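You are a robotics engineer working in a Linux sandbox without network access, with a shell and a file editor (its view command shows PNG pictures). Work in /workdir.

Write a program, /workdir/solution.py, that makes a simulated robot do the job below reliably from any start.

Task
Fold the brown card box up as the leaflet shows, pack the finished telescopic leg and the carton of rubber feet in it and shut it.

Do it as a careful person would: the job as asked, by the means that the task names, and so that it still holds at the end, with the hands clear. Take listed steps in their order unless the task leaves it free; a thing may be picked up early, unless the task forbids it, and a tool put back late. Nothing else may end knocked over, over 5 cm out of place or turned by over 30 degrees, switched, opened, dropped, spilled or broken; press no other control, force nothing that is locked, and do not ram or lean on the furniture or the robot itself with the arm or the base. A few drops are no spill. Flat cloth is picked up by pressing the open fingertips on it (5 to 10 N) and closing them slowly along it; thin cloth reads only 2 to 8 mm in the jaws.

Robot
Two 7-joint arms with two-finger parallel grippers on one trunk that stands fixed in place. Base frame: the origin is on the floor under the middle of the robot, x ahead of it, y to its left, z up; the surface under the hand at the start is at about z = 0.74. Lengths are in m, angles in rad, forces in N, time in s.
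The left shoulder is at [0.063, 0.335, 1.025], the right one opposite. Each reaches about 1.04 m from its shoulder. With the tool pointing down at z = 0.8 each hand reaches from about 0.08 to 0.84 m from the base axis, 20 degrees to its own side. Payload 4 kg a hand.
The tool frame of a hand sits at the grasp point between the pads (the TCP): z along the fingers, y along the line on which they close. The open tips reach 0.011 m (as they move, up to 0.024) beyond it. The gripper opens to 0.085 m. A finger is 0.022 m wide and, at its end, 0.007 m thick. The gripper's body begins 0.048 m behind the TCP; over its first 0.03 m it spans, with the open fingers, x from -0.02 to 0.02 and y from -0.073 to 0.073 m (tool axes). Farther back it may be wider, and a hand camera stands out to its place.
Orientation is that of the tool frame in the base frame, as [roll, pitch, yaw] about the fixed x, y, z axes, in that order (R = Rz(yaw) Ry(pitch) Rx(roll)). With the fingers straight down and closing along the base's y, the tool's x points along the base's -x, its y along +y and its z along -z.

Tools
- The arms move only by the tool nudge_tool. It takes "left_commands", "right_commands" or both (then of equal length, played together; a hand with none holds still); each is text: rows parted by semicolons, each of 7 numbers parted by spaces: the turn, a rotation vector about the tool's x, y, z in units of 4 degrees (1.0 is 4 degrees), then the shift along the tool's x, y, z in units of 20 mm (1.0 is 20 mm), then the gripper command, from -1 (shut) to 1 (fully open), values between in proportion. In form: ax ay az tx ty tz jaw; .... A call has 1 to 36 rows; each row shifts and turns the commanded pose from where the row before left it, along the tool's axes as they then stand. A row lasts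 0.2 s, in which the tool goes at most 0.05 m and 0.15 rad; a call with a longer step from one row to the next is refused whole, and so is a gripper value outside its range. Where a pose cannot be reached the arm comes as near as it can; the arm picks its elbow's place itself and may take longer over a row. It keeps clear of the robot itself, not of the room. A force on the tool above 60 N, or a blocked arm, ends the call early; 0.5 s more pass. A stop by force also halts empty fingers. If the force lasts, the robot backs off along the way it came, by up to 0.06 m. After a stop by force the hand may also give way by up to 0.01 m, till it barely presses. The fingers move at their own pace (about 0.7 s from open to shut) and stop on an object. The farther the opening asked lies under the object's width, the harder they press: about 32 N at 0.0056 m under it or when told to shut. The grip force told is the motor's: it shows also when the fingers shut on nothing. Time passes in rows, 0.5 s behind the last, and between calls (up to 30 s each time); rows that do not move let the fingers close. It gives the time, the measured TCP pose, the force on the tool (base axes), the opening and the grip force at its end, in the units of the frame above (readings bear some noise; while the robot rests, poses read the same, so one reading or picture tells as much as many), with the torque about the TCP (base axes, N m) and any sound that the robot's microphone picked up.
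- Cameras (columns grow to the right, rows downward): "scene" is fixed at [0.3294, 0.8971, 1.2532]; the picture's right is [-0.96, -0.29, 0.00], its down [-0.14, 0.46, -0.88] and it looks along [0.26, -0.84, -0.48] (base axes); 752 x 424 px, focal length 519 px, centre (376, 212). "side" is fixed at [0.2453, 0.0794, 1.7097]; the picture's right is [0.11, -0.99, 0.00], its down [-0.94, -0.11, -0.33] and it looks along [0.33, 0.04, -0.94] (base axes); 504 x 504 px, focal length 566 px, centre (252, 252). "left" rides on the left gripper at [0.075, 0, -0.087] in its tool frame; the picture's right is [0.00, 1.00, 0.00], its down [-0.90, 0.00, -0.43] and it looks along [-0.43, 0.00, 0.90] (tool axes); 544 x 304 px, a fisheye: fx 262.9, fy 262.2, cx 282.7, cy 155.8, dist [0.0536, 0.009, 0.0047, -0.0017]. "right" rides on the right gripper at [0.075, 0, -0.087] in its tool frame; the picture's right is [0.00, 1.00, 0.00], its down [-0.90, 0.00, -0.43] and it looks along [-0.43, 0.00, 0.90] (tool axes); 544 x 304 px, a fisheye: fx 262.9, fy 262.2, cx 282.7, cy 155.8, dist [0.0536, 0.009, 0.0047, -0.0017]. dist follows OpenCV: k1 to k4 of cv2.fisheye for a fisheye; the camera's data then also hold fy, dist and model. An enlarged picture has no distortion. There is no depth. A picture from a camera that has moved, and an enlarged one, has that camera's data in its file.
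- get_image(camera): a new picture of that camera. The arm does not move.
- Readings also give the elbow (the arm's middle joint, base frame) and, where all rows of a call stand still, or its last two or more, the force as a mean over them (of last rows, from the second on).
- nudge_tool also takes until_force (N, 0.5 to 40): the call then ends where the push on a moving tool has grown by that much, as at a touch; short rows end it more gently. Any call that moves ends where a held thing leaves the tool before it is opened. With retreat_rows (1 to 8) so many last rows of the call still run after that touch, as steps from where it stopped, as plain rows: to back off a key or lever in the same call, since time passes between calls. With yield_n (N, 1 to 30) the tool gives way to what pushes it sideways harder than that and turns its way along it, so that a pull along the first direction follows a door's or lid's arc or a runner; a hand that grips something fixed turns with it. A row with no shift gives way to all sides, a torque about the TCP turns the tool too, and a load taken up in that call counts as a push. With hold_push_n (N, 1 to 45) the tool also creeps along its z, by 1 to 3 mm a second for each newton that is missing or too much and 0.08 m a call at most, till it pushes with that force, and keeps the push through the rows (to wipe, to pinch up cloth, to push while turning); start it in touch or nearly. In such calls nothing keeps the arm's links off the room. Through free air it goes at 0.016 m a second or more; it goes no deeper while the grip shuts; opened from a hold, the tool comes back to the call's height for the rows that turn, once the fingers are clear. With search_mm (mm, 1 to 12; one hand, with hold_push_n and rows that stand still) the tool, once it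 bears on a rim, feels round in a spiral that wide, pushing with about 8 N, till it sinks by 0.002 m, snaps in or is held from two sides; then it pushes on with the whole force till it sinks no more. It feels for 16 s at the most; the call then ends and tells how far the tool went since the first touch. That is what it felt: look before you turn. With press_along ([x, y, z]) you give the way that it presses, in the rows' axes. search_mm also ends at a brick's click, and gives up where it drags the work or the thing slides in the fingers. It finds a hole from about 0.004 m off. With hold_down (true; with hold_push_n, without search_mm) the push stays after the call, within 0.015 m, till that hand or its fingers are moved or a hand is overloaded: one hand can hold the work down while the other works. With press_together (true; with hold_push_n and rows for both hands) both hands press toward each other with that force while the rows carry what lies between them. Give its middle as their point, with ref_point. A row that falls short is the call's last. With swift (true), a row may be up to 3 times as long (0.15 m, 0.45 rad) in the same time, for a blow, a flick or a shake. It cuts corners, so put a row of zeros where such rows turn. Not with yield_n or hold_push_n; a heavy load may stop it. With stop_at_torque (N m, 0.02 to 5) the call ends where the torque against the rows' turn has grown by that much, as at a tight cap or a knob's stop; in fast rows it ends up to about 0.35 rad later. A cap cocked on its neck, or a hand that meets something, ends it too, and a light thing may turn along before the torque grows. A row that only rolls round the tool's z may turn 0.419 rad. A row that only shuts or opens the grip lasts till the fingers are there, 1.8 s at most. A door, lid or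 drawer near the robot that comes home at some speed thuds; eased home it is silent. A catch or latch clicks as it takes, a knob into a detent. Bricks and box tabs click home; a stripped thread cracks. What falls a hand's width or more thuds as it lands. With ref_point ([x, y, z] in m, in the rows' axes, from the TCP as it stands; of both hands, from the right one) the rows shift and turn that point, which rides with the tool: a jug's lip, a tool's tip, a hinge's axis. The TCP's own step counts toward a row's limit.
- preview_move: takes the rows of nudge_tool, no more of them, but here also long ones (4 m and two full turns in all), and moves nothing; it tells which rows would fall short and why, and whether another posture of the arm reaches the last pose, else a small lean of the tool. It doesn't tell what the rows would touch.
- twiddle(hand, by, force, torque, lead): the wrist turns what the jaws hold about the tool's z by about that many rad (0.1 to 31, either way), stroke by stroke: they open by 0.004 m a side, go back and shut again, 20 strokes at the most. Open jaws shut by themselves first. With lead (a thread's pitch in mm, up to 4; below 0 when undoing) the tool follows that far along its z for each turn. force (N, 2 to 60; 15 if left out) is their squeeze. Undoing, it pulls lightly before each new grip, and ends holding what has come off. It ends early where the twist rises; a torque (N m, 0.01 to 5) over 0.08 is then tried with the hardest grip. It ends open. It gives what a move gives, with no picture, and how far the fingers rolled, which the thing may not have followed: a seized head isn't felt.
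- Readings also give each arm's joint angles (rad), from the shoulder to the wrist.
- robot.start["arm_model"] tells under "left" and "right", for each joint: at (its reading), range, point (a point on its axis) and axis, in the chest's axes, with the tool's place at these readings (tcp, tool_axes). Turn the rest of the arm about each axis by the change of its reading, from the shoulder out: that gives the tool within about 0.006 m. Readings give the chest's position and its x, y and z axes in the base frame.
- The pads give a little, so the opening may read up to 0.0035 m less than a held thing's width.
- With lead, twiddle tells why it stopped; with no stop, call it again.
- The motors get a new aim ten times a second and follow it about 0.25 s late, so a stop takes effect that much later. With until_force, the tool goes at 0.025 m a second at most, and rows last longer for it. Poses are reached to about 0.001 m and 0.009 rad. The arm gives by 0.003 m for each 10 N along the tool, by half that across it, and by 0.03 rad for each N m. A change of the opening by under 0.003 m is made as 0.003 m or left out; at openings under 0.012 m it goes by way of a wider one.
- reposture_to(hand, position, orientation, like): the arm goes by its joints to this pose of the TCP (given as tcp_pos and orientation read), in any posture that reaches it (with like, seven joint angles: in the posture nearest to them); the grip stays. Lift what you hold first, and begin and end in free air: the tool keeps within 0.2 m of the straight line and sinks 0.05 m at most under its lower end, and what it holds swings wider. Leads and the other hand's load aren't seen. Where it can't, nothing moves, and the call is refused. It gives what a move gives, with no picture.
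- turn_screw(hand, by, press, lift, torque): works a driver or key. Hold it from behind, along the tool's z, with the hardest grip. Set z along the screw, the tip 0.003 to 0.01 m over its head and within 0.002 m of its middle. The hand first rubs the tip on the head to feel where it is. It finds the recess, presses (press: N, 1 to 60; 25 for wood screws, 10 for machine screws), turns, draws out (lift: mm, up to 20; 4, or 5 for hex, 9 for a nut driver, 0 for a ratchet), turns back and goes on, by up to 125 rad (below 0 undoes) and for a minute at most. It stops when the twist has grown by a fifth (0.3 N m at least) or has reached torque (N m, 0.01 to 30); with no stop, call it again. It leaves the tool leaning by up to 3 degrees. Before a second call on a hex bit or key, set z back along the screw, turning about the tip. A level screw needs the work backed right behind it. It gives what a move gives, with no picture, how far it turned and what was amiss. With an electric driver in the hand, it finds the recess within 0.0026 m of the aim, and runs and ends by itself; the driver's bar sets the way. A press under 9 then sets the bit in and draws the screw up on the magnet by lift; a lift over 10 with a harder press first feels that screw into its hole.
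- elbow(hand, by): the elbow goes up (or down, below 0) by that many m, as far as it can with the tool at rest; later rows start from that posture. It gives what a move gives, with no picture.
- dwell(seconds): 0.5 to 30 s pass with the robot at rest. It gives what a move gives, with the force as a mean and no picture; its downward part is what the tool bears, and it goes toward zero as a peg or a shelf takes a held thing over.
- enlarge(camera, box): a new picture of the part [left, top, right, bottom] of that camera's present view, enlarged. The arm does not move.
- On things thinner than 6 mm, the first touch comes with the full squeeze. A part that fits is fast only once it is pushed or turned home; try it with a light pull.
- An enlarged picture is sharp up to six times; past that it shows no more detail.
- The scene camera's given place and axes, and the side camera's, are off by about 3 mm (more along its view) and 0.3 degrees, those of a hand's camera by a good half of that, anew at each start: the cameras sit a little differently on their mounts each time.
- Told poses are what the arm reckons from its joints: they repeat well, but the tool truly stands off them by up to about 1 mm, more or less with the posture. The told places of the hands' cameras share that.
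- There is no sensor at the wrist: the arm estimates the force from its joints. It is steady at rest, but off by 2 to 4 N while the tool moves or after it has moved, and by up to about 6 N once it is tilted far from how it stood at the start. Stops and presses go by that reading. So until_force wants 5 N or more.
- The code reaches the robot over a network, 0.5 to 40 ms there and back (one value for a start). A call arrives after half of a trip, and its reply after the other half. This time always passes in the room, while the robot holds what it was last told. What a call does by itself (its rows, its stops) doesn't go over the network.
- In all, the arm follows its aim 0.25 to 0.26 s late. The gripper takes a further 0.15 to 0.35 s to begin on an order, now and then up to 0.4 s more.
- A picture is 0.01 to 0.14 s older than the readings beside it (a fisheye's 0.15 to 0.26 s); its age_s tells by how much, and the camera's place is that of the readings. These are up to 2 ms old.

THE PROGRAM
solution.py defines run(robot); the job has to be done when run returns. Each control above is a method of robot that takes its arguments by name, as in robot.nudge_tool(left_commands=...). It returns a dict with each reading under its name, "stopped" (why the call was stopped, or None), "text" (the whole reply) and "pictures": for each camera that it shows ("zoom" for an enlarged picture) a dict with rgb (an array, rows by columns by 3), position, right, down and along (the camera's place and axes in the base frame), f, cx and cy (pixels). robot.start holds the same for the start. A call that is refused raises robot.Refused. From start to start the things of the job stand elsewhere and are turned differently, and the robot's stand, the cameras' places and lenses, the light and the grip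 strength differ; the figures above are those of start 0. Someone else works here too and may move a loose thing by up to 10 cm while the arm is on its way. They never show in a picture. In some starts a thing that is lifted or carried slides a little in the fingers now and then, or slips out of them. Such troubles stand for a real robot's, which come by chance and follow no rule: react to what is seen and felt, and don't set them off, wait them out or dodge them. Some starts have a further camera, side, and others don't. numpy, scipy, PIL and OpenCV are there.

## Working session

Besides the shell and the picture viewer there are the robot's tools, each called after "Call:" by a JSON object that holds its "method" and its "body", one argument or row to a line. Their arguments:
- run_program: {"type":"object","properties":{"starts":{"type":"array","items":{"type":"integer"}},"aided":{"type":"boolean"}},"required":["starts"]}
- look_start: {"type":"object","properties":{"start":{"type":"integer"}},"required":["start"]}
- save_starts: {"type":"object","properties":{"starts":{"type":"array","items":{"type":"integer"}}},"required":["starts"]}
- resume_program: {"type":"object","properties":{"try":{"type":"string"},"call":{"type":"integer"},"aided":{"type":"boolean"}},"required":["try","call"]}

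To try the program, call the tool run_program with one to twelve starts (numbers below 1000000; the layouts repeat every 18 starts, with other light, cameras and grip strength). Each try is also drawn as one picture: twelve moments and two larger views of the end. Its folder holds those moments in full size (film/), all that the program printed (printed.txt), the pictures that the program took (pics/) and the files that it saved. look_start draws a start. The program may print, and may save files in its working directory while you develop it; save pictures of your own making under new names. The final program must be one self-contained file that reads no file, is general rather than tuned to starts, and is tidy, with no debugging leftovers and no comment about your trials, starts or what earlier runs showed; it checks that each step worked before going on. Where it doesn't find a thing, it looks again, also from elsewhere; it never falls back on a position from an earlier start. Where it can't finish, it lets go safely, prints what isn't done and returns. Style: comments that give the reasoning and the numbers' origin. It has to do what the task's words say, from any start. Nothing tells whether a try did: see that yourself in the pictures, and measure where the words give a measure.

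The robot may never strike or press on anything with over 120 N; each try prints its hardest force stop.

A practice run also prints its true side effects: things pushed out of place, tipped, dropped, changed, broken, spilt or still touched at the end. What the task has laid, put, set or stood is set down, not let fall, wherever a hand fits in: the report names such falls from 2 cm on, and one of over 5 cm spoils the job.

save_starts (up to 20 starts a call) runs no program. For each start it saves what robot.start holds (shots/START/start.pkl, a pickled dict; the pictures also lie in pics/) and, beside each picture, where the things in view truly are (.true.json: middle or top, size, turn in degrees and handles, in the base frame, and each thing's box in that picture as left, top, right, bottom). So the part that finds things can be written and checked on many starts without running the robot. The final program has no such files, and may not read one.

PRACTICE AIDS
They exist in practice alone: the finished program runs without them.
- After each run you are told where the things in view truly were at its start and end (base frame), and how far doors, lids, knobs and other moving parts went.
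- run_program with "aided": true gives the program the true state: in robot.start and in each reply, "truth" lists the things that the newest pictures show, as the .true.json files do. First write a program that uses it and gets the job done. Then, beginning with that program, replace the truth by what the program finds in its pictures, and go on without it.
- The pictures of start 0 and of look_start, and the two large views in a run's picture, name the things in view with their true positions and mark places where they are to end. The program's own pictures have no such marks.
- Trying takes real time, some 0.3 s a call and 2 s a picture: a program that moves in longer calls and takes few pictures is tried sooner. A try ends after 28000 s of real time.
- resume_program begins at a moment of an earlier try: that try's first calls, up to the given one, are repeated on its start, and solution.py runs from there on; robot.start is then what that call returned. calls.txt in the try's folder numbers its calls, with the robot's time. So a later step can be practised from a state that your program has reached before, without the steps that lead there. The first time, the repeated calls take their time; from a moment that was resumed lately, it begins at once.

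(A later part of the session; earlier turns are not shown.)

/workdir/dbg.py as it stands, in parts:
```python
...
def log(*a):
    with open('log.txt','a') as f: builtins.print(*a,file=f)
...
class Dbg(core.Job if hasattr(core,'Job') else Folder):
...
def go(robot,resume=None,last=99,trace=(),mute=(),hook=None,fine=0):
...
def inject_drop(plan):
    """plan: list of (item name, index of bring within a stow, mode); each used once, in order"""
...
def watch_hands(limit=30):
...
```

Call:
{"method": "resume_program", "body": {
  "try": "080_start12",
  "call": 424,
  "aided": true
}}

```text
start 12: the program ran to its end; ended at 974 s after 174 calls; force stops 0; side effects: none; picture: runs/083_start12/film.png
truly, at the start (base frame, m): brown card box middle [0.535, 0.185, 0.741], turned -35.0 degrees; finished telescopic leg middle [0.457, -0.14, 0.76], turned -66.0 degrees; brown card box inside top [0.536, 0.186, 0.743], turned -35.0 degrees; carton of rubber feet middle [0.399, -0.162, 0.76], turned -66.0 degrees; order board middle [0.431, -0.159, 0.752], turned -156.0 degrees; brown card box right front ear middle [0.583, 0.039, 0.741], turned to -0.0 degrees (shut 90.0, open 0.0); brown card box inner wall middle [0.448, 0.059, 0.741], turned to 0.0 degrees (shut 90.0, open 0.0); brown card box left side middle [0.433, 0.255, 0.741], turned to -0.0 degrees (shut 90.0, open 0.0); brown card box left back ear middle [0.486, 0.331, 0.741], turned to 0.0 degrees (shut 90.0, open 0.0); brown card box wall top middle [0.465, 0.083, 0.741], turned to -0.0 degrees (shut 90.0, open 0.0); brown card box back wall middle [0.588, 0.262, 0.741], turned to -0.0 degrees (shut 90.0, open 0.0); brown card box front wall middle [0.482, 0.108, 0.741], turned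 to -0.0 degrees (shut 90.0, open 0.0); brown card box left front ear middle [0.381, 0.179, 0.741], turned to -0.0 degrees (shut 90.0, open 0.0); brown card box left lid wing middle [0.547, 0.4, 0.741], turned to 0.0 degrees (shut 90.0, open 0.0); brown card box right side middle [0.636, 0.115, 0.741], turned to -0.0 degrees (shut 90.0, open 0.0); brown card box lid middle [0.638, 0.334, 0.741], turned to -0.0 degrees (shut 90.0, open 0.0)
truly, at the end (base frame, m): brown card box middle [0.411, 0.189, 0.741], turned -50.0 degrees; finished telescopic leg middle [0.439, 0.213, 0.754], turned -50.0 degrees; brown card box inside top [0.413, 0.19, 0.743], turned -50.0 degrees; carton of rubber feet middle [0.406, 0.183, 0.754], turned -50.0 degrees; brown card box left back ear middle [0.417, 0.281, 0.768], turned to 89.5 degrees (shut 90.0, open 0.0); brown card box left lid wing middle [0.355, 0.262, 0.776], turned to 88.4 degrees (shut 90.0, open 0.0); brown card box wall top middle [0.363, 0.148, 0.795], turned to 84.6 degrees (shut 90.0, open 0.0); brown card box left side middle [0.349, 0.263, 0.768], turned to 89.8 degrees (shut 90.0, open 0.0); brown card box right lid wing middle [0.474, 0.12, 0.776], turned to 88.0 degrees (shut 90.0, open 0.0); brown card box lid flap middle [0.369, 0.153, 0.774], turned to 88.0 degrees (shut 90.0, open 0.0); brown card box front wall middle [0.36, 0.146, 0.768], turned to 89.5 degrees (shut 90.0, open 0.0); brown card box right side middle [0.474, 0.115, 0.768], turned to 89.6 degrees (shut 90.0, open 0.0); brown card box inner wall middle [0.366, 0.15, 0.769], turned to 94.5 degrees (shut 90.0, open 0.0); brown card box lid middle [0.417, 0.193, 0.795], turned to 91.6 degrees (shut 90.0, open 0.0); brown card box back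 wall middle [0.463, 0.232, 0.768], turned to 87.5 degrees (shut 90.0, open 0.0); order board middle [0.431, -0.159, 0.752], turned -156.0 degrees
truly, parts that move: brown card box right front ear turns from 90 (shut) to 0 (open) degrees: -0 at the start, -27.9 to 150.2 on the way, 89.6 at the end; brown card box inner wall turns from 90 (shut) to 0 (open) degrees: 0 at the start, -9.4 to 109 on the way, 94.5 at the end; brown card box left side turns from 90 (shut) to 0 (open) degrees: -0 at the start, -0 to 149.1 on the way, 89.8 at the end; brown card box left back ear turns from 90 (shut) to 0 (open) degrees: 0 at the start, -37.1 to 149.2 on the way, 89.5 at the end; brown card box wall top turns from 90 (shut) to 0 (open) degrees: -0 at the start, -6.6 to 98.1 on the way, 84.6 at the end; brown card box back wall turns from 90 (shut) to 0 (open) degrees: -0 at the start, -0.5 to 90.5 on the way, 87.5 at the end; brown card box front wall turns from 90 (shut) to 0 (open) degrees: -0 at the start, -0 to 90.7 on the way, 89.5 at the end; brown card box left front ear turns from 90 (shut) to 0 (open) degrees: -0 at the start, -37.2 to 148.2 on the way, 89.6 at the end
```

```bash
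cd /workdir && cat runs/083_start12/log.txt | cut -c1-220 | tail -70; cat runs/083_start12/printed.txt | tail; cat dbg.py
```

```text
== step 11 leg and carton packed call 424 t=720 real=0
  loc 430 [418.4 190.5   1.7] err [-0.  -1.5  0.3] hits 158 1.00 x1 f 34/33
  loc 443 [410.9 188.3  39.6] err [-0.4 -1.9 -0.4] hits 289 0.95 x1 bw 36/36
   leg search 450 40 true [ 457. -140.  760.  114.    0.] err [-1. -1. -2.  0.  0.]
   leg search 456 51 true [ 457. -140.  760.  114.    0.] err [-1. -1. -2.  0.  0.]
   leg fit 456 53 true [ 457. -140.  760.  114.    0.] err [-0.5  0.  -2.   0.5  1. ]
   leg fit 460 56 true [ 457. -140.  760.  114.    0.] err [-0.5 -0.5 -2.   0.   1. ]
  inhand 464 fin [ 0.1  0.2 13.7] tilt 1 w 16.0
  loc 471 [409.8 190.3  39.8] err [ 0.   0.3 -0.2] hits 340 0.91 x1 bw 35/36
   leg fit 471 62 true [409. 188. 824. 129.   2.] err [ 0.1  0.  -1.5  0.6  0. ]
INJECT leg 5 (0, -22)
  inhand 473 fin [ 1.4  0.3 15.7] tilt 12 w 16.0
  inhand 477 fin [ 1.1  0.4 15.4] tilt 18 w 16.0
PRINT leg and carton packed: the leg has met something above the floor
  inhand 481 fin [ 1.2  0.6 15.3] tilt 13 w 16.0
  inhand 483 fin [ 0.7 -0.1 14.7] tilt 7 w 16.0
  inhand 485 fin [ 0.   0.5 14.8] tilt 0 w 16.0
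   leg search 500 40 true [ 457. -139.  760.  114.    0.] err [-1.  1. -2.  0.  0.]
   leg search 506 51 true [ 457. -139.  760.  114.    0.] err [-1. -2. -2.  0.  0.]
   leg fit 506 54 true [ 457. -139.  760.  114.    0.] err [-1.  -0.5 -2.   0.   1. ]
   leg fit 510 56 true [ 457. -139.  760.  114.    0.] err [-1.  -1.  -2.  -0.5  1. ]
  loc 521 [410.4 189.4  40.2] err [-0.4  0.5  0. ] hits 344 0.92 x1 bw 35/36
   leg fit 521 62 true [410. 188. 827. 130.   1.] err [ 0.6 -0.8  1.   0.2  2.8]
  loc 528 [410.2 189.4  40. ] err [-0.5  0.7 -0.1] hits 289 0.91 x1 bw 35/36
   leg fit 528 56 true [438. 213. 754. 130.   0.] err [-1.5  0.2  0.   0.   0. ]
   carton search 534 58 true [ 399. -162.  760.  114.    0.] err [ 0.  0. -2.  0.  0.]
   carton search 540 42 true [ 399. -162.  760.  114.    0.] err [ 0.  0. -2.  0.  0.]
   carton fit 540 49 true [ 399. -162.  760.  114.    0.] err [-0.5  0.   0.   0.   1.5]
   carton fit 544 47 true [ 399. -162.  760.  114.    0.] err [-0.5 -0.5  0.   0.5  1.5]
  inhand 548 car [ 2.3 -0.1  9.1] tilt 0 w 63.4
  loc 555 [410.7 188.8  40.1] err [-0.5 -0.1 -0. ] hits 357 0.92 x1 bw 35/36
  loc 562 [411.1 189.3  40.1] err [ 0.  -0.2  0.1] hits 256 0.91 x1 bw 35/36
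   leg fit 562 54 true [438. 213. 754. 130.   0.] err [-0.1  0.1  0.   0.1  0. ]
   carton fit 562 70 true [405. 184. 754. 130.   0.] err [-0.2 -0.   0.5 -0.4  0. ]
  done 562 L(153 198 200)F(-0 -0 0)w0G26 R(-11 -0 179)F(-1 1 0)w76G0  box -0 -0 1 0 bw=36 fw=90 lf=56
  worst gap 157@426 joint 20lj4@437 elbowy -318@451 j6 24@546
== step 12 lid shut call 562 t=911 real=98
  loc 570 [410.7 189.   40.1] err [-0.8 -0.4 -0.1] hits 208 0.87 x1 bw 35/36
  loc 580 [411.7 188.8  40.2] err [-0.  -1.4 -0.1] hits 202 0.98 x1 f 55/55 l 61/61
  STOP 585 stopped in row 2 (left hand): the held thing left the tool; the commanded pose is now the measured one
  loc 598 [412.2 188.6  39.9] err [ 0.7 -1.1 -0.1] hits 542 0.96 x1 bw 88/88 f 88/88 l 90/92
  done 598 L(92 158 170)F(-0 -1 -2)w0G26 R(-139 -118 170)F(1 -0 -2)w0G25  box -1 1 1 0 bw=88 fw=90 l=92 lf=88
  worst gap 181@584 joint 21lj6@571 elbowy -213@564 j6 23@585
== end call 598 real=132
"""dev wrapper: logs truth next to estimates, saves state at step boundaries, saves views"""
import sys,pickle,time,traceback,builtins,os,glob
sys.path.insert(0,'/workdir')
import numpy as np, core
from core import *
from vt import true_pose
np.set_printoptions(precision=1,suppress=True,linewidth=250)
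def log(*a):
    with open('log.txt','a') as f: builtins.print(*a,file=f)
core.print=lambda *a:log('PRINT',*a)
LENIENT=False
TN={'left wing':'left lid wing','right wing':'right lid wing','flap':'lid flap'}
ab=lambda n:''.join(w[0] for w in n.split())
def fk(m,q):
    ax=np.array(m['axis']); pt=np.array(m['point']); Rs=Rotation.from_rotvec(unit(ax)*(np.array(q)-m['at'])[:,None]).as_matrix(); R=np.eye(3); t=np.zeros(3); P=[]
    for i in range(7): P.append(R@pt[i]+t); t=t+R@(pt[i]-Rs[i]@pt[i]); R=R@Rs[i]
    tcp=R@m['tcp']+t; return np.array([P[1],P[3],P[5],tcp+(P[5]-tcp)*0.35])*1000
def margins(model,r):
    t=np.linspace(0,1,16)[:,None]; L={}; jm=(9,'')
    for h in HANDS:
        q=np.array(r[h+'_joint angles']); P=fk(model[h],q); L[h]=np.vstack([a+t*(b-a) for a,b in zip(P,P[1:])]); lim=np.array(model[h]['range'])
        d=np.minimum(q-lim[:,0],lim[:,1]-q); jm=min(jm,(d.min(),'%sj%d'%(h[0],d.argmin()+1)))
    return dict(gap=(np.linalg.norm(L['left'][:,None]-L['right'][None],axis=2).min(),''),joint=(jm[0]*57.3,jm[1]),elbowy=(r['right_elbow'][1]*1000,''),j6=(min(abs(r[h+'_joint angles'][5]) for h in HANDS)*57.3,''))
class Proxy:
    inh=np.zeros(3); int=0
    def __init__(s,r,n=0): s.r=r; s.start=r.start; s.Refused=r.Refused; s.n=n; s.T={}; s.cur={}; s.job=None; s.trace=False; s.worst={}; s.note(r.start)
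    def note(s,r):
        t=r.get('truth')
        if t:
            t=t.get('things',t) if isinstance(t,dict) else t
            s.cur={k['name'].replace('brown card box ',''):k for k in t}; s.T.update(s.cur)
    def __getattr__(s,k):
        f=getattr(s.r,k)
        def g(**a):
            s.n+=1
            try: r=f(**a)
            except s.r.Refused as e: log('REFUSED',k,e); raise
            s.note(r)
            if k not in ('get_image','enlarge'):
                s.m=margins(s.start['arm_model'],r)
                for key,v in s.m.items(): s.worst[key]=min(s.worst.get(key,(1e9,)),(*v,s.n))
                ex=[l for l in r['text'].split('\n') if not l.startswith(('clock','left_','right_','chest','stopped','left joints','right joints'))]
                if ex: log('  TEXT',s.n,' | '.join(ex)[:300])
                if r.get('stopped') and 'changed' not in r['stopped']: log('  STOP',s.n,r['stopped'][:150])
                if s.job and s.job.arms.holding and k=='nudge_tool':
                    for nm in INAME.values():
                        t=s.cur.get(nm)
                        if t:
                            R=Rotation.from_euler('xyz',r['right_orientation']).as_matrix(); e=R.T@(np.array(t['centre'])-r['right_tcp_pos'])*1000
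                            if np.linalg.norm(e)<45 and (np.linalg.norm(e-getattr(s,'inh',e+9))>2.5 or abs(t['tilt']-getattr(s,'int',0))>2): log('  inhand',s.n,nm[:3],e,'tilt',t['tilt'],'w %.1f'%(1000*r['right_gripper_width'])); s.inh=e; s.int=t['tilt']
                if s.trace and s.job and k=='nudge_tool': s.job.arms.now=r; s.job.show('  .')
            return r
        return g
INAME={'leg':'finished telescopic leg','carton':'carton of rubber feet'}
JOB=[None]
def itrue(it):
    t=JOB[0].robot.T.get(INAME[it.name]); 
    return np.array([*(np.array(t['centre'])*1000),t['yaw']+180,t['tilt']]) if t else np.zeros(5)
def ierr(it):
    d=ist(it)-itrue(it); d[3]=wrap(d[3]) if it.name=='leg' else wrap(2*d[3])/2; return d
def ist(it): return np.array([*it.middle,it.yaw,np.degrees(np.arccos(min(1,it.axes[2,2])))])
def dumpv(V): return [(v.name,v.camera,v.mount.copy(),np.packbits(v.clear),JOB[0].eyes.tints[v.name]) for v in V]
def wrapitem(name):
    f=getattr(core.Item,name)
    def g(it,views,*a,**k):
        b=(it.middle.copy(),it.axes.copy()); r=f(it,views,*a,**k); n=JOB[0].robot.n
        log('  ',it.name,name,n,(np.array(r)*100).astype(int),'true',itrue(it),'err',ierr(it))
        pickle.dump(dict(views=dumpv(views),before=b,after=(it.middle.copy(),it.axes.copy()),true=itrue(it),name=it.name,a=a,k=k),open('it%03d%s.pkl'%(n,name[0]),'wb')); return r
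    setattr(core.Item,name,g)
wrapitem('search'); wrapitem('fit')
class Dbg(core.Job if hasattr(core,'Job') else Folder):
    def show(s,tag):
        p=s.robot; B=s.box.axes; f=lambda v:' '.join('%.0f'%x for x in v)
        b=p.cur.get('brown card box')
        log(tag,p.n,*['%s(%s)F(%s)w%.0fG%.0f'%(h[0].upper(),f(s.tip(h)),f(B.T@s.arms.force(h)),s.arms.width(h),s.arms.now[h+'_grasp_force']) for h in HANDS if h not in getattr(s,'mute',())],
            'g%.0f'%p.m['gap'][0] if p.trace and hasattr(p,'m') else '',
            *(['box',f(B.T@(np.array(b['centre'])*1000-s.box.origin)),b['tilt']] if b else []),
            ' '.join('%s=%.0f'%(ab(n),t['now']) for n,t in sorted(p.cur.items()) if 'now' in t and abs(t['now'])>1 and not any(m in n for m in getattr(s,'mute',()))))
    def err(s):
        T=s.robot.cur
        try:
            if s.box['floor']>3:
                p=np.array(T['lid']['pivot'][:2])*1000; q=np.array(T['lid flap']['pivot'][:2])*1000; a=np.degrees(np.arctan2(*(q-p)[::-1]))
                tp=np.array([*(p-119.7*np.array([cos(a),sin(a)])),a])
            else: tp=true_pose({k:v for k,v in T.items() if k not in ('lid','lid flap')})
        except KeyError: return '-'
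        d=s.box.state[:3]-tp; d[:2]=(s.box.axes.T@[*d[:2],0])[:2]; d[2]=wrap(d[2]); return d
    def locate(s,loose=(),options=(),cameras=HANDS):
        H=[]; f0=core.fit; before=s.box.state.copy(); V=[]
        def f(b,views,*a,**k): r=f0(b,views,*a,**k); H.append(r[1]); V[:]=views; return r
        core.fit=f
        try: s.V=super().locate(loose,options,cameras); return s.V
        finally:
            core.fit=f0; T=s.robot.cur
            names=set(loose)|{n for o in options for n in o}
            log('  loc',s.robot.n,s.box.state[:3],'err',s.err(),'hits %d %.2f'%(len(H[-1]),H[-1].mean()) if H and len(H[-1]) else 'none','x%d'%len(H),
                *['%s %.0f/%.0f'%(ab(n),s.box[n],T.get(TN.get(n,n),{}).get('now',T.get('brown card box',{}).get('tilt',-1) if n=='floor' else -1)) for n in sorted(names)])
            if getattr(s,'keep',True): pickle.dump(dict(views=[(v.name,v.camera,v.mount.copy(),np.packbits(v.clear),s.eyes.tints[v.name]) for v in V],before=before,after=s.box.state.copy(),T=T,loose=loose,options=options),open('loc%03d.pkl'%s.robot.n,'wb'))
    def true(s,n):
        T=s.robot.cur
        return T.get('brown card box',{}).get('tilt',-1) if n=='floor' else T.get(TN.get(n,n),{}).get('now',-1)
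    def check(s,crease,least,panel=None):
        ex=s.box[crease]; r=super().check(crease,least,panel); V=s.V; got=s.box[crease]; t=s.true(crease)
        s.box[crease]=ex; A=np.arange(ex-24,ex+15,3); g=core.gauge(s.box,V,crease,panel or crease,A); s.box[crease]=got
        log('  CHECK',crease,r,'got %.0f true %.0f'%(got,t),'from %.0f:'%A[0],*(100*g).astype(int))
        if LENIENT and not r and t>=least: log('  FALSE ALARM'); s.box[crease]=t; return True
        return r
    def state(s): return dict(n=s.robot.n,job={k:v for k,v in s.__dict__.items() if k not in ('robot','arms','eyes','V')},arms={k:v for k,v in s.arms.__dict__.items() if k!='robot'},eyes={k:v for k,v in s.eyes.__dict__.items() if k not in ('robot','arms')},model=s.robot.start['arm_model'])
    def restore(s,st):
        if not hasattr(st['job']['leg'],'holds'): st['job']={k:v for k,v in st['job'].items() if k not in ('leg','carton','items','packed')}
        s.__dict__.update(st['job']); s.arms.__dict__.update(st['arms']); s.eyes.__dict__.update(st['eyes']); s.robot.n=st['n']
def go(robot,resume=None,last=99,trace=(),mute=(),hook=None,fine=0):
    if fine:
        mv=core.Arms.move
        def move(self,hand,*way,**o):
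            if len(way)<=fine or 'until_force' in o: return mv(self,hand,*way,**o)
            for k in range(0,len(way),fine): mv(self,hand,*way[k:k+fine],**o)
        core.Arms.move=move
    t0=time.time(); p=Proxy(robot); first=0
    if resume:
        st=pickle.load(open('/workdir/runs/%s/state%02d.pkl'%resume[:2],'rb')); first=resume[-1]
        p.start=dict(robot.start,arm_model=st['model'],pictures={k:None for k in st['eyes']['fixed']}); 
        if 'left_tcp_pos' not in p.start: p.start.update({k:v for k,v in st['arms']['now'].items() if k not in p.start})
    j=Dbg(p); p.job=j; JOB[0]=j
    if resume: j.restore(st)
    j.mute=mute
    try:
        if not resume: j.survey(); log('survey',j.box.state[:3],j.err(),j.leaflet,j.board_y)
        if hook: hook(j)
        for k,step in enumerate(j.steps()):
            if k<first or k>last: continue
            pickle.dump(j.state(),open('state%02d.pkl'%k,'wb')); p.trace=k in trace
            log('== step',k,step[0],'call',p.n,'t=%.0f real=%.0f'%(j.arms.now['clock'],time.time()-t0))
            p.worst={}; j.do(*step); j.show('  done'); log('  worst',*['%s %.0f%s@%d'%(a,*b) for a,b in p.worst.items()])
        pickle.dump(j.state(),open('state%02d.pkl'%(min(last,len(j.steps())-1)+1),'wb')); log('== end call',p.n,'real=%.0f'%(time.time()-t0))
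    except Exception: log(traceback.format_exc()[-900:]); j.show('crash')
    return j

def packonly(robot):
    t0=time.time(); p=Proxy(robot); j=Dbg(p); p.job=j; JOB[0]=j; j.keep=False; j.mute=('ear','side','wing','wall','flap','left','lid')
    try:
        j.survey(); log('survey',j.box.state[:3],j.err(),j.leaflet,j.board_y)
        j.place=lambda *a:None
        for step in j.steps()[13:14]:
            log('== step',step[0],'call',p.n,'t=%.0f real=%.0f'%(j.arms.now['clock'],time.time()-t0)); p.worst={}
            j.do(*step); log('  worst',*['%s %.0f%s@%d'%(a,*b) for a,b in p.worst.items()])
    except Exception: log(traceback.format_exc()[-900:]); j.show('crash')
def once():
    def do(j,name,attempt,station,options): j.set_station(*station); j.place(station[2]!=0) if not j.arms.pressing else 0; log('  RESULT',attempt())
    Dbg.do=do

def startno(): return int(os.getcwd().split('start')[-1].split('_')[0].split('/')[0])
def inject_sprung():
    """first roll-over attempt omits the low squeeze"""
    sq=Dbg.squeeze; n=[0]
    def squeeze(j,hand,*way,**o):
        if len(way)==5 and o.get('still')==2:
            n[0]+=1
            if n[0]<=3: return
        if n[0]==3 and len(way)==1 and n.__len__()<3: n.append(0); return
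        return sq(j,hand,*way,**o)
    Dbg.squeeze=squeeze
def inject_drop(plan):
    """plan: list of (item name, index of bring within a stow, mode); each used once, in order"""
    br=Dbg.bring; st=Dbg.stow; k=[0]; plan=list(plan)
    def stow(j,item): k[0]=0; return st(j,item)
    def bring(j,item,place,height,yaw,**o):
        k[0]+=1
        if plan and plan[0][:2]==(item.name,k[0]):
            mode=plan.pop(0)[2]; log('INJECT',item.name,k[0],mode)
            if isinstance(mode,tuple):
                off=j.box.axes@np.array([*mode,0.]); r=br(j,item,place+off,height,yaw,**o); item.middle=item.middle-off; return r
            br(j,item,item.middle+(np.array(place)-item.middle)*mode,height if k[0]>1 else 30,yaw,**o)
            g=j.arms.aim['right'].gap; j.arms.holding=False; j.arms.set_gap('right',min(85,g+25)); j.arms.shift('right',25*Z); j.arms.set_gap('right',g); j.arms.holding=True
            raise Disturbed('injected slip')
        return br(j,item,place,height,yaw,**o)
    Dbg.bring=bring; Dbg.stow=stow

def hand_balls(p):
    g=p.gap; r=tip_reach(g); kn=np.interp(g,(0,55,85),(53,60,64)); zk=np.interp(g,(0,55,85),(-60,-80,-85)); B=[]
    for s in (-1,1):
        B+=[(0,s*(g/2+3),r-9,10,'tip'),(0,s*(g/2+4),r-25,12,'pad')]
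        B+=[(0,s*(g/2+16+t*(kn-g/2-16)),r-42+t*(zk-r+42),11,'knuckle' if t==1 else 'link') for t in (0,.33,.66,1)]
        B+=[(0,s*24,-70,21,'palm'),(58,s*28,-140,20,'vision'),(55,s*28,-158,18,'vision'),(82,s*9,-102,17,'cam'),(80,s*9,-90,14,'cam')]
        B+=[(-48,s*14,z,9,'block') for z in (-86,-101,-116)]
    B+=[(58,0,-145,20,'vision'),(-48,0,-101,8,'block'),(52,0,-115,12,'mount')]
    B+=[(0,0,z,39,'wrist') for z in range(-110,-330,-20)]
    P=np.array([b[:3] for b in B],float); return p.tcp+P@p.axes.T,np.array([b[3] for b in B]),[b[4] for b in B]
def clearance(a,b):
    P,r,n=hand_balls(a); Q,q,m=hand_balls(b); D=np.linalg.norm(P[:,None]-Q[None],axis=2)-r[:,None]-q[None]; i,j=np.unravel_index(D.argmin(),D.shape); return D[i,j],n[i]+'-'+m[j]
def watch_hands(limit=30):
    pl=core.Arms._play
    def _play(arms,ways,speed,spin,options):
        rows={h:[p for _,p in arms._rows(h,w,[10]*len(w))] for h,w in ways.items()}; n=len(next(iter(rows.values())))
        L=[rows.get(h,[arms.aim[h]]*n) for h in ('left','right')]; C=[clearance(a,b) for a,b in zip(*L)]; k=int(np.argmin([c[0] for c in C]))
        if C[k][0]<limit:
            st=[f.name for f in traceback.extract_stack() if f.filename.endswith('core.py') and f.name not in ('move','move_both','do','<lambda>','shift')]
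            log('  NEAR',JOB[0].robot.n+1,'%.0f'%C[k][0],C[k][1],'at %d/%d'%(k+1,n),'+'.join(ways),'>'.join(st))
        r=pl(arms,ways,speed,spin,options); c=clearance(arms.measured('left'),arms.measured('right'))
        if c[0]<limit: log('   measured %.0f'%c[0],c[1],'FL',arms.force('left'),'FR',arms.force('right'))
        return r
    core.Arms._play=_play
```

View /workdir/runs/083_start12/film.png

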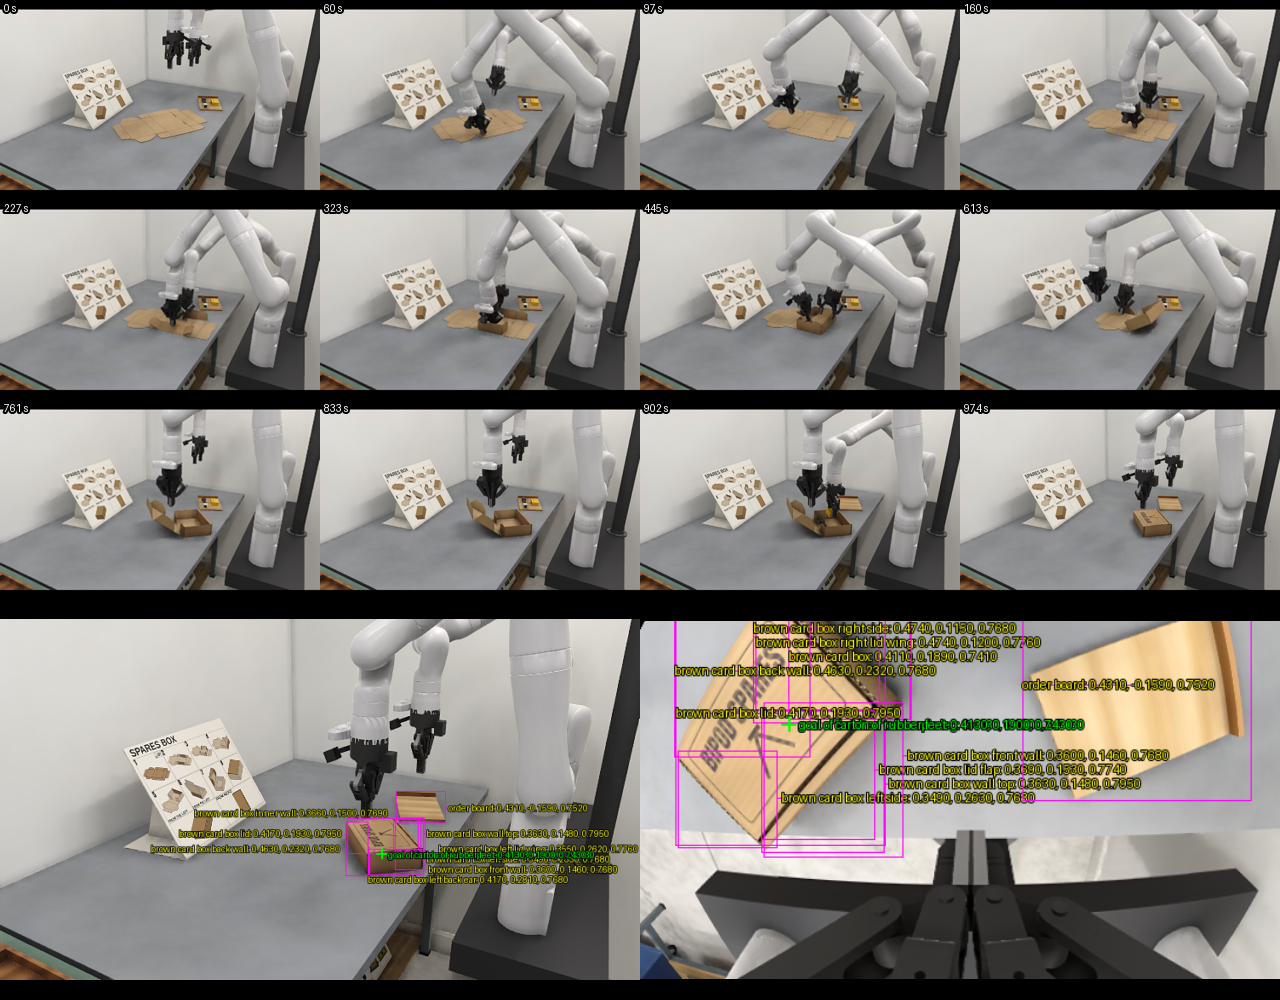

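```bash
cd /workdir && cat > solution.py <<'EOF'
import sys; sys.path.insert(0,'/workdir')
import dbg
def run(robot):
    dbg.watch_hands(14)
    dbg.inject_drop([('leg',5,(0,-22))])
    sd=dbg.Dbg.set_down; n=[0]
    def set_down(j,pose):
        r=sd(j,pose); n[0]+=1; dbg.log('  set_down early %.1f'%r)
        return min(r,10) if n[0]==1 else r
    dbg.Dbg.set_down=set_down
    dbg.go(robot,resume=('080_start12',11),mute=('ear','side','wing','wall top','inner'))
EOF
cat src/p3_motion.py
```

```text
# --------------------------------------------------------------------------------------------
# Moving. A pose is that of the point midway between the fingertips, which is what touches.
# --------------------------------------------------------------------------------------------

OPEN = 85.0           # the gripper's full opening
PAD = 11.0            # half the width of a finger
ROW = 0.2             # seconds
MAX_ROWS = 36
WRIST = 310.0         # behind the TCP, from the arm's model
STRETCH = 725.0       # from shoulder to wrist; upper arm and forearm are 421 and 314 mm long


def tip_reach(gap):
    """How far the tips stand beyond the TCP: the fingers swing on an arc as they open."""
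    return np.interp(gap, [0, 20, 40, 60, 85], [24, 23.8, 22, 18.6, 11])


def hand_axes(camera, lean=0.0, toward=None):
    """Fingers down, the camera on the side `camera`, the wrist leaning `toward` (or that way)."""
    toward = camera if toward is None else toward
    return turn(np.cross(Z, toward), lean) @ np.stack([camera, np.cross(camera, Z), -Z], axis=1)


class Pose:
    def __init__(self, tip, axes, gap=0.0):
        self.tip, self.axes, self.gap = np.array(tip, float), axes, gap

    @property
    def tcp(self):
        return self.tip - self.axes[:, 2] * tip_reach(self.gap)

    def shifted(self, by):
        return Pose(self.tip + by, self.axes, self.gap)

    def at_height(self, height):
        return Pose((*self.tip[:2], TABLE + height), self.axes, self.gap)

    def opened(self, gap):
        """Another opening, with the TCP where it is."""
        return Pose(self.tcp + self.axes[:, 2] * tip_reach(gap), self.axes, gap)


class Arms:
    """Turns poses into rows. Rows are relative, so the commanded poses are tracked here."""

    def __init__(self, robot):
        self.robot, self.now = robot, robot.start
        self.aim = {hand: self.measured(hand) for hand in HANDS}
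        self.pressing = set()     # hands that keep up a push (hold_down)
        self.holding = False      # whether something is being carried
        self.heard = ''

    def measured(self, hand):
        axes = Rotation.from_euler('xyz', self.now[f'{hand}_orientation']).as_matrix()
        gap = float(np.clip(self.width(hand), 0, OPEN))
        return Pose(1000 * vec(*self.now[f'{hand}_tcp_pos']) + axes[:, 2] * tip_reach(gap),
                    axes, gap)

    def width(self, hand):
        return 1000 * self.now[f'{hand}_gripper_width']

    def force(self, hand):
        return vec(*self.now[f'{hand}_contact_force'])

    def height(self, hand):
        return self.measured(hand).tip[2] - TABLE

    def sync(self, *hands):
        """Takes the measured poses as the commanded ones; the asked openings stay."""
        for hand in hands:
            self.aim[hand] = self.measured(hand).opened(self.aim[hand].gap)

    def take(self, reply):
        self.now = reply
        self.heard += ''.join(line for line in reply['text'].split('\n') if 'heard' in line)

    def wait(self, seconds):
        self.take(self.robot.dwell(seconds=seconds))

    def settle(self):
        """A hand camera's picture is up to 0.26 s older than the pose that comes with it."""
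        self.wait(0.5)

    def _rows(self, hand, way, counts):
        """A hand's rows, each with the pose after it; `counts` rows lead to each pose."""
        rows = []
        for begin, goal, count in zip([self.aim[hand], *way], way, counts):
            swing = Rotation.from_matrix(begin.axes.T @ goal.axes).as_rotvec() / count
            shift, axes = (goal.tcp - begin.tcp) / count, begin.axes
            for k in range(1, count + 1):
                # The rows' units: 4 degrees, 20 mm, and -1 to 1 from shut to open.
                numbers = [*np.degrees(swing) / 4, *axes.T @ shift / 20, 2 * goal.gap / OPEN - 1]
                axes = begin.axes @ Rotation.from_rotvec(k * swing).as_matrix()
                tip = begin.tcp + k * shift + axes[:, 2] * tip_reach(goal.gap)
                rows.append((' '.join(f'{number:.4f}' for number in numbers),
                             Pose(tip, axes, goal.gap)))
        return rows

    def _play(self, ways, speed, spin, options):
        """Plays the hands' ways in step. Tells why it stopped, and how many poses were passed."""
        def seconds(a, b):
            angle = Rotation.from_matrix(a.axes.T @ b.axes).magnitude()
            return max(np.linalg.norm(b.tcp - a.tcp) / speed, np.degrees(angle) / spin)

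        times = np.max([list(map(seconds, [self.aim[hand], *way], way))
                        for hand, way in ways.items()], axis=0)
        counts = np.ceil(times / ROW - 1e-6).clip(1).astype(int)
        rows = {hand: self._rows(hand, way, counts) for hand, way in ways.items()}
        for first in range(0, counts.sum(), MAX_ROWS):
            parts = {hand: rows[hand][first:first + MAX_ROWS] for hand in ways}
            self.take(self.robot.nudge_tool(**options, **{
                f'{hand}_commands': '; '.join(row for row, _ in parts[hand]) for hand in ways}))
            self.aim.update({hand: parts[hand][-1][1] for hand in ways})
            why = self.now['stopped'] or ('out of reach' in self.now['text'] and 'out of reach')
            if why or 'hold_push_n' in options:
                self.sync(*HANDS)     # the robot, too, starts afresh from where the hands are
            if why:
                row = re.search(r'row (\d+)', why)
                return why, int((counts.cumsum() < first + int(row[1] if row else 1)).sum())
        return '', len(counts)

    def move_both(self, ways, speed=150.0, spin=35.0, still=0, **options):
        """Moves hands through lists of poses, at mm/s and degrees/s. True if a touch stopped it."""
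        self.pressing -= set(ways)
        ways = {hand: [*way, *[way[-1]] * still] for hand, way in ways.items()}
        for _ in range(6):
            why, passed = self._play(ways, speed, spin, options)
            # Card that gives way between the fingers counts as a lost grip; the move goes on.
            if self.holding or 'left the tool' not in why:
                break
            ways = {hand: way[min(passed, len(way) - 1):] for hand, way in ways.items()}
        if why and not ('until_force' in options and 'changed' in why):
            raise Disturbed(why)
        return bool(why)

    def move(self, hand, *way, **options):
        return self.move_both({hand: way}, **options)

    def shift(self, hand, by, **options):
        return self.move(hand, self.aim[hand].shifted(by), **options)

    def set_gap(self, hand, gap):
        """The fingers take up to 0.75 s to start and 0.7 s to travel."""
        self.move(hand, self.aim[hand].opened(gap), still=5)

    def feel(self, hand, by, force=6.0, speed=12.0):
        """Creeps along `by` until it touches; says whether it did."""
        return self.shift(hand, by, until_force=force, speed=speed)

    def press(self, hand, force):
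        """Keeps pushing straight down until this hand is moved again."""
        self.move(hand, self.aim[hand], still=4, hold_push_n=force, hold_down=True,
                  press_along=[float(part) for part in self.aim[hand].axes.T @ -Z])
        self.pressing.add(hand)

    def rise(self, hand, height):
        """Straight up. A pressing hand's aim lies 0.6 mm/N under it, so it is read anew."""
        if hand in self.pressing:
            self.shift(hand, 32 * Z, speed=80)
            self.sync(hand)
        if self.aim[hand].tip[2] < TABLE + height - 1:
            self.move(hand, self.within_reach(hand, self.aim[hand].at_height(height)))

    def within_reach(self, hand, pose):
        """The pose at the same height, drawn toward the shoulder if the arm is too short for it."""
        x, y, z = pose.tcp - WRIST * pose.axes[:, 2] - self.shoulder(hand)
        share = np.sqrt(STRETCH ** 2 - z ** 2) / np.hypot(x, y)
        return pose.shifted(vec(x, y, 0) * min(0.0, share - 1))

    def bearing(self, hand, pose):
        """The direction from the shoulder to the pose, and the camera's side counted from that."""
        bearing, side = (np.degrees(np.arctan2(way[1], way[0]))
                         for way in (pose.tcp - self.shoulder(hand), pose.axes[:, 0]))
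        return bearing, wrap(side - bearing)

    def travel(self, hand, pose):
        """Goes through free air, never turning the camera past the shoulder: joint 7 ends there."""
        begin, pose = self.aim[hand], self.within_reach(hand, pose)
        roll = self.bearing(hand, pose)[1] - self.bearing(hand, begin)[1]
        halfway = Pose((begin.tip + pose.tip) / 2, turn(Z, roll / 2) @ begin.axes, pose.gap)
        self.move(hand, *([halfway] if abs(roll) > 130 else []), pose)

    def reposture(self, hand, pose):
        """Goes to the pose with the elbow up, right over the line from shoulder to wrist.

        Joint 1 then points at the hand and joint 7 counts the camera's side from that line,
        which keeps it away from its stops.
        """
        sense = np.sign(self.model(hand)['axis'][0][2])
        bearing, roll = sense * np.radians(self.bearing(hand, pose))
        self.take(self.robot.reposture_to(
            hand=hand, position=[float(part) for part in pose.tcp / 1000],
            orientation=[float(a) for a in Rotation.from_matrix(pose.axes).as_euler('xyz')],
            like=[float(bearing), 0.5, 0.0, 1.5, 0.0, 1.2, float(roll)]))
        self.sync(hand)

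    def model(self, hand):
        return self.robot.start['arm_model'][hand]

    def shoulder(self, hand):
        return 1000 * (vec(*self.now['chest position'])
                       + vec(*self.model(hand)['point'][1]) @ np.array(self.now['chest axes']))

    def spheres(self, camera):
        """Balls that cover the arms and hands, to blank them out of a camera's pictures."""
        balls = []
        for hand in HANDS:
            pose = self.measured(hand)
            across, along, down = pose.axes.T
            for side in (-1, 1):
                finger = pose.tip + side * (pose.gap / 2 + 4) * along
                balls += [(finger - back * down, 13) for back in (6, 18, 30, 42)]
            if hand == camera:
                continue
            wrist, elbow = pose.tcp - WRIST * down, 1000 * vec(*self.now[f'{hand}_elbow'])
            balls += [(pose.tcp - 60 * down + side * 35 * along, 35) for side in (-1, 1)]
            balls += [(pose.tcp - 87 * down + 75 * across, 28)]
            for a, b in ((pose.tcp - 110 * down, wrist), (wrist, elbow),
                         (elbow, self.shoulder(hand))):
                balls += [(a + (b - a) * share, 62) for share in np.linspace(0, 1, 9)]
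        return balls
```

Call:
{"method": "resume_program", "body": {
  "try": "080_start12",
  "call": 424,
  "aided": true
}}

```text
start 12: the program ran to its end; ended at 996 s after 207 calls; force stops 0; side effects: none; picture: runs/084_start12/film.png
truly, at the start (base frame, m): brown card box middle [0.535, 0.185, 0.741], turned -35.0 degrees; finished telescopic leg middle [0.457, -0.14, 0.76], turned -66.0 degrees; brown card box inside top [0.536, 0.186, 0.743], turned -35.0 degrees; carton of rubber feet middle [0.399, -0.162, 0.76], turned -66.0 degrees; order board middle [0.431, -0.159, 0.752], turned -156.0 degrees; brown card box right front ear middle [0.583, 0.039, 0.741], turned to -0.0 degrees (shut 90.0, open 0.0); brown card box inner wall middle [0.448, 0.059, 0.741], turned to 0.0 degrees (shut 90.0, open 0.0); brown card box left side middle [0.433, 0.255, 0.741], turned to -0.0 degrees (shut 90.0, open 0.0); brown card box left back ear middle [0.486, 0.331, 0.741], turned to 0.0 degrees (shut 90.0, open 0.0); brown card box wall top middle [0.465, 0.083, 0.741], turned to -0.0 degrees (shut 90.0, open 0.0); brown card box back wall middle [0.588, 0.262, 0.741], turned to -0.0 degrees (shut 90.0, open 0.0); brown card box front wall middle [0.482, 0.108, 0.741], turned to -0.0 degrees (shut 90.0, open 0.0); brown card box left front ear middle [0.381, 0.179, 0.741], turned to -0.0 degrees (shut 90.0, open 0.0); brown card box left lid wing middle [0.547, 0.4, 0.741], turned to 0.0 degrees (shut 90.0, open 0.0); brown card box right side middle [0.636, 0.115, 0.741], turned to -0.0 degrees (shut 90.0, open 0.0); brown card box lid middle [0.638, 0.334, 0.741], turned to -0.0 degrees (shut 90.0, open 0.0)
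truly, at the end (base frame, m): brown card box middle [0.415, 0.192, 0.741], turned -52.0 degrees; finished telescopic leg middle [0.444, 0.214, 0.754], turned -53.0 degrees; brown card box inside top [0.416, 0.193, 0.743], turned -52.0 degrees; carton of rubber feet middle [0.405, 0.184, 0.754], turned -52.0 degrees; brown card box left lid wing middle [0.361, 0.267, 0.776], turned to 88.5 degrees (shut 90.0, open 0.0); brown card box left back ear middle [0.424, 0.284, 0.768], turned to 89.5 degrees (shut 90.0, open 0.0); brown card box wall top middle [0.365, 0.153, 0.795], turned to 84.4 degrees (shut 90.0, open 0.0); brown card box left side middle [0.356, 0.268, 0.768], turned to 90.4 degrees (shut 90.0, open 0.0); brown card box right lid wing middle [0.475, 0.121, 0.776], turned to 88.0 degrees (shut 90.0, open 0.0); brown card box right side middle [0.474, 0.116, 0.768], turned to 89.5 degrees (shut 90.0, open 0.0); brown card box lid flap middle [0.371, 0.158, 0.774], turned to 87.8 degrees (shut 90.0, open 0.0); brown card box front wall middle [0.362, 0.151, 0.768], turned to 89.5 degrees (shut 90.0, open 0.0); brown card box inner wall middle [0.368, 0.155, 0.769], turned to 94.8 degrees (shut 90.0, open 0.0); brown card box lid middle [0.42, 0.196, 0.795], turned to 91.8 degrees (shut 90.0, open 0.0); brown card box back wall middle [0.468, 0.234, 0.768], turned to 87.6 degrees (shut 90.0, open 0.0); brown card box right back ear middle [0.506, 0.178, 0.768], turned to 89.5 degrees (shut 90.0, open 0.0)
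truly, parts that move: brown card box right front ear turns from 90 (shut) to 0 (open) degrees: -0 at the start, -0 to 90 on the way, 90 at the end; brown card box inner wall turns from 90 (shut) to 0 (open) degrees: 0 at the start, 0 to 96.2 on the way, 94.8 at the end; brown card box left side turns from 90 (shut) to 0 (open) degrees: -0 at the start, -0 to 90.4 on the way, 90.4 at the end; brown card box left back ear turns from 90 (shut) to 0 (open) degrees: 0 at the start, 0 to 90 on the way, 89.5 at the end; brown card box wall top turns from 90 (shut) to 0 (open) degrees: -0 at the start, -0 to 84.5 on the way, 84.4 at the end; brown card box back wall turns from 90 (shut) to 0 (open) degrees: -0 at the start, -0 to 90.5 on the way, 87.6 at the end; brown card box front wall turns from 90 (shut) to 0 (open) degrees: -0 at the start, -0 to 90.5 on the way, 89.5 at the end; brown card box left front ear turns from 90 (shut) to 0 (open) degrees: -0 at the start, -0 to 89.6 on the way, 89.6 at the end
```

```bash
cd /workdir && cat runs/084_start12/log.txt | cut -c1-200 | tail -70
```

```text
== step 11 leg and carton packed call 424 t=720 real=0
  loc 430 [418.1 190.5   1.7] err [-0.3 -1.6  0.3] hits 165 0.99 x1 f 33/33
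  loc 443 [410.8 188.3  39.6] err [-0.7 -2.1 -0.2] hits 284 0.91 x1 bw 35/36
   leg search 450 38 true [ 457. -140.  760.  114.    0.] err [-1. -1. -2.  0.  0.]
   leg search 456 50 true [ 457. -140.  760.  114.    0.] err [-1. -1. -2.  0.  0.]
   leg fit 456 54 true [ 457. -140.  760.  114.    0.] err [-1.  -0.5 -2.5  0.   1. ]
   leg fit 460 56 true [ 457. -140.  760.  114.    0.] err [ 0.   0.  -2.5  0.   1. ]
  inhand 464 fin [ 0.5 -0.  13. ] tilt 1 w 16.0
  inhand 465 fin [ 0.3  0.3 16.9] tilt 2 w 16.0
  loc 471 [410.  190.8  39.8] err [0.3 0.3 0. ] hits 340 0.94 x1 bw 35/36
   leg fit 471 61 true [409. 188. 822. 129.   2.] err [ 0.4 -0.3  1.5  0.6  0.8]
INJECT leg 5 (0, -22)
  inhand 475 fin [ 1.   0.  16.1] tilt 9 w 16.0
  set_down early 32.3
  loc 483 [410.3 189.7  40. ] err [ 0.1 -0.4 -0. ] hits 248 0.93 x1 bw 35/36
   leg fit 483 48 true [452. 197. 775. 130.  18.] err [  0.2  -2.  -21.   -0.5 -18. ]
PRINT leg and carton packed: not yet as it should be
   leg search 489 33 true [452. 197. 775. 130.  18.] err [  7.  10. -17.   8. -18.]
   leg search 495 37 true [452. 197. 775. 130.  18.] err [  7.   4. -17.   8. -18.]
   leg fit 495 45 true [452. 197. 775. 130.  18.] err [  1.5  10.5 -27.    7.5  -8. ]
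   leg fit 499 35 true [452. 197. 775. 130.  18.] err [ -0.5  17.5 -27.   10.5  -8. ]
PRINT leg and carton packed: something lies beside the leg
   carton search 529 56 true [ 399. -162.  760.  114.    0.] err [ 0.  0. -2.  0.  0.]
   carton search 535 42 true [ 399. -162.  760.  114.    0.] err [ 0.  0. -2.  0.  0.]
   carton fit 535 51 true [ 399. -162.  760.  114.    0.] err [0. 0. 1. 0. 1.]
   carton fit 539 50 true [ 399. -162.  760.  114.    0.] err [ 0.  -0.5  1.   0.5  1. ]
  inhand 543 car [0.2 0.  9.4] tilt 0 w 63.4
  loc 550 [414.8 193.2  38.4] err [-0.9 -0.8 -0.1] hits 318 0.96 x1 bw 35/36
  set_down early 0.3
  loc 557 [415.  193.8  38.4] err [-0.4 -0.4 -0.1] hits 206 0.99 x1 bw 35/36
   carton fit 557 70 true [407. 187. 754. 129.   0.] err [-0.1  0.2  0.5 -0.6  0. ]
   leg search 564 41 true [453. 207. 754. 132.   0.] err [-6.  9.  4.  0.  0.]
   leg search 570 33 true [453. 207. 754. 132.   0.] err [ 9. -3.  4.  6.  0.]
   leg fit 570 44 true [453. 207. 754. 132.   0.] err [ 5.   3.5 -0.5  4.5  1. ]
   leg fit 574 50 true [453. 207. 754. 132.   0.] err [ 0.   0.  -0.5 -0.5  1. ]
  inhand 581 fin [-0.6 -1.  15.8] tilt 1 w 16.0
  loc 588 [415.  193.4  38.4] err [-0.6 -0.8 -0.1] hits 302 0.96 x1 bw 35/36
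   leg fit 588 53 true [414. 194. 827. 128.   1.] err [-0.9 -1.  -2.   0.4  2.2]
  set_down early -0.3
  loc 595 [414.9 193.4  38.3] err [-0.7 -0.8 -0.2] hits 247 0.97 x1 bw 35/36
   carton fit 595 70 true [406. 186. 754. 128.   0.] err [-0.6 -1.2  0.5 -0.2  0. ]
   leg fit 595 51 true [444. 216. 754. 128.   0.] err [-1.  -0.2  0.  -0.2  0. ]
  done 595 L(148 203 200)F(0 -0 1)w0G26 R(37 -2 178)F(1 1 0)w27G0  box 0 0 1 0 bw=36 fw=90 lf=56
  worst gap 157@426 joint 19lj4@437 elbowy -318@451 j6 25@541
== step 12 lid shut call 595 t=934 real=112
  loc 603 [414.8 193.8  38.3] err [-0.6 -0.4 -0.2] hits 163 0.95 x1 bw 35/36
  loc 613 [415.9 193.   38.2] err [-0.2 -1.6 -0.3] hits 211 0.97 x1 f 55/55 l 61/62
  STOP 618 stopped in row 2 (left hand): the held thing left the tool; the commanded pose is now the measured one
  loc 631 [415.2 192.1  37.7] err [ 0.4 -0.2 -0.1] hits 528 0.98 x1 bw 87/88 f 88/88 l 90/92
  done 631 L(88 161 170)F(-1 -1 -1)w0G26 R(-133 -123 170)F(1 2 1)w0G26  box -0 0 1 0 bw=88 fw=90 l=92 lf=88
  worst gap 182@620 joint 19lj6@604 elbowy -222@597 j6 24@618
== end call 631 real=145
```

```bash
cd /workdir && sed -i "s/(0,-22)/(0,20)/; s/080_start12/078_start7/" solution.py && cat solution.py
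```

```text
import sys; sys.path.insert(0,'/workdir')
import dbg
def run(robot):
    dbg.watch_hands(14)
    dbg.inject_drop([('leg',5,(0,20))])
    sd=dbg.Dbg.set_down; n=[0]
    def set_down(j,pose):
        r=sd(j,pose); n[0]+=1; dbg.log('  set_down early %.1f'%r)
        return min(r,10) if n[0]==1 else r
    dbg.Dbg.set_down=set_down
    dbg.go(robot,resume=('078_start7',11),mute=('ear','side','wing','wall top','inner'))
```

Call:
{"method": "resume_program", "body": {
  "try": "078_start7",
  "call": 406,
  "aided": true
}}

```text
start 7: the program ran to its end; ended at 1025 s after 244 calls; force stops 0; side effects: none; picture: runs/085_start7/film.png
truly, at the start (base frame, m): brown card box middle [0.394, 0.157, 0.741], turned -30.0 degrees; finished telescopic leg middle [0.385, -0.185, 0.76], turned -99.0 degrees; brown card box inside top [0.395, 0.158, 0.743], turned -30.0 degrees; carton of rubber feet middle [0.324, -0.172, 0.76], turned -99.0 degrees; order board middle [0.352, -0.186, 0.752], turned 171.0 degrees; brown card box back wall middle [0.441, 0.237, 0.741], turned to -0.0 degrees (shut 90.0, open 0.0); brown card box lid middle [0.485, 0.314, 0.741], turned to -0.0 degrees (shut 90.0, open 0.0); brown card box right front ear middle [0.455, 0.015, 0.741], turned to -0.0 degrees (shut 90.0, open 0.0); brown card box right back ear middle [0.547, 0.175, 0.741], turned to 0.0 degrees (shut 90.0, open 0.0); brown card box right lid wing middle [0.583, 0.261, 0.741], turned to 0.0 degrees (shut 90.0, open 0.0); brown card box lid flap middle [0.526, 0.386, 0.741], turned to 0.0 degrees (shut 90.0, open 0.0); brown card box left lid wing middle [0.389, 0.372, 0.741], turned to 0.0 degrees (shut 90.0, open 0.0); brown card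 box right side middle [0.501, 0.095, 0.741], turned to -0.0 degrees (shut 90.0, open 0.0); brown card box left back ear middle [0.334, 0.298, 0.741], turned to 0.0 degrees (shut 90.0, open 0.0); brown card box left side middle [0.287, 0.218, 0.741], turned to -0.0 degrees (shut 90.0, open 0.0); brown card box inner wall middle [0.318, 0.024, 0.741], turned to 0.0 degrees (shut 90.0, open 0.0)
truly, at the end (base frame, m): brown card box middle [0.377, 0.186, 0.741], turned -52.0 degrees; finished telescopic leg middle [0.408, 0.209, 0.754], turned -52.0 degrees; brown card box inside top [0.378, 0.187, 0.743], turned -52.0 degrees; carton of rubber feet middle [0.372, 0.182, 0.754], turned -53.0 degrees; brown card box left back ear middle [0.386, 0.278, 0.768], turned to 89.5 degrees (shut 90.0, open 0.0); brown card box left lid wing middle [0.324, 0.262, 0.775], turned to 88.1 degrees (shut 90.0, open 0.0); brown card box wall top middle [0.327, 0.147, 0.795], turned to 89.6 degrees (shut 90.0, open 0.0); brown card box left side middle [0.318, 0.262, 0.768], turned to 90.0 degrees (shut 90.0, open 0.0); brown card box right lid wing middle [0.437, 0.115, 0.775], turned to 88.0 degrees (shut 90.0, open 0.0); brown card box right side middle [0.436, 0.11, 0.768], turned to 89.7 degrees (shut 90.0, open 0.0); brown card box front wall middle [0.324, 0.145, 0.768], turned to 89.5 degrees (shut 90.0, open 0.0); brown card box lid flap middle [0.333, 0.152, 0.772], turned to 87.2 degrees (shut 90.0, open 0.0); brown card box inner wall middle [0.33, 0.15, 0.768], turned to 89.6 degrees (shut 90.0, open 0.0); brown card box lid middle [0.383, 0.19, 0.794], turned to 92.5 degrees (shut 90.0, open 0.0); brown card box back wall middle [0.43, 0.227, 0.768], turned to 87.6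 degrees (shut 90.0, open 0.0); brown card box right back ear middle [0.468, 0.172, 0.768], turned to 89.5 degrees (shut 90.0, open 0.0)
truly, parts that move: brown card box back wall turns from 90 (shut) to 0 (open) degrees: -0 at the start, -1.4 to 90.5 on the way, 87.6 at the end; brown card box lid turns from 90 (shut) to 0 (open) degrees: -0 at the start, -0.7 to 92.5 on the way, 92.5 at the end; brown card box right front ear turns from 90 (shut) to 0 (open) degrees: -0 at the start, -27.9 to 150.4 on the way, 89.6 at the end; brown card box right back ear turns from 90 (shut) to 0 (open) degrees: 0 at the start, -27.9 to 149.6 on the way, 89.5 at the end; brown card box right lid wing turns from 90 (shut) to 0 (open) degrees: 0 at the start, 0 to 148.5 on the way, 88 at the end; brown card box lid flap turns from 90 (shut) to 0 (open) degrees: 0 at the start, 0 to 107.9 on the way, 87.2 at the end; brown card box left lid wing turns from 90 (shut) to 0 (open) degrees: 0 at the start, -0.1 to 150.4 on the way, 88.1 at the end; brown card box right side turns from 90 (shut) to 0 (open) degrees: -0 at the start, -0 to 146.8 on the way, 89.7 at the end
```

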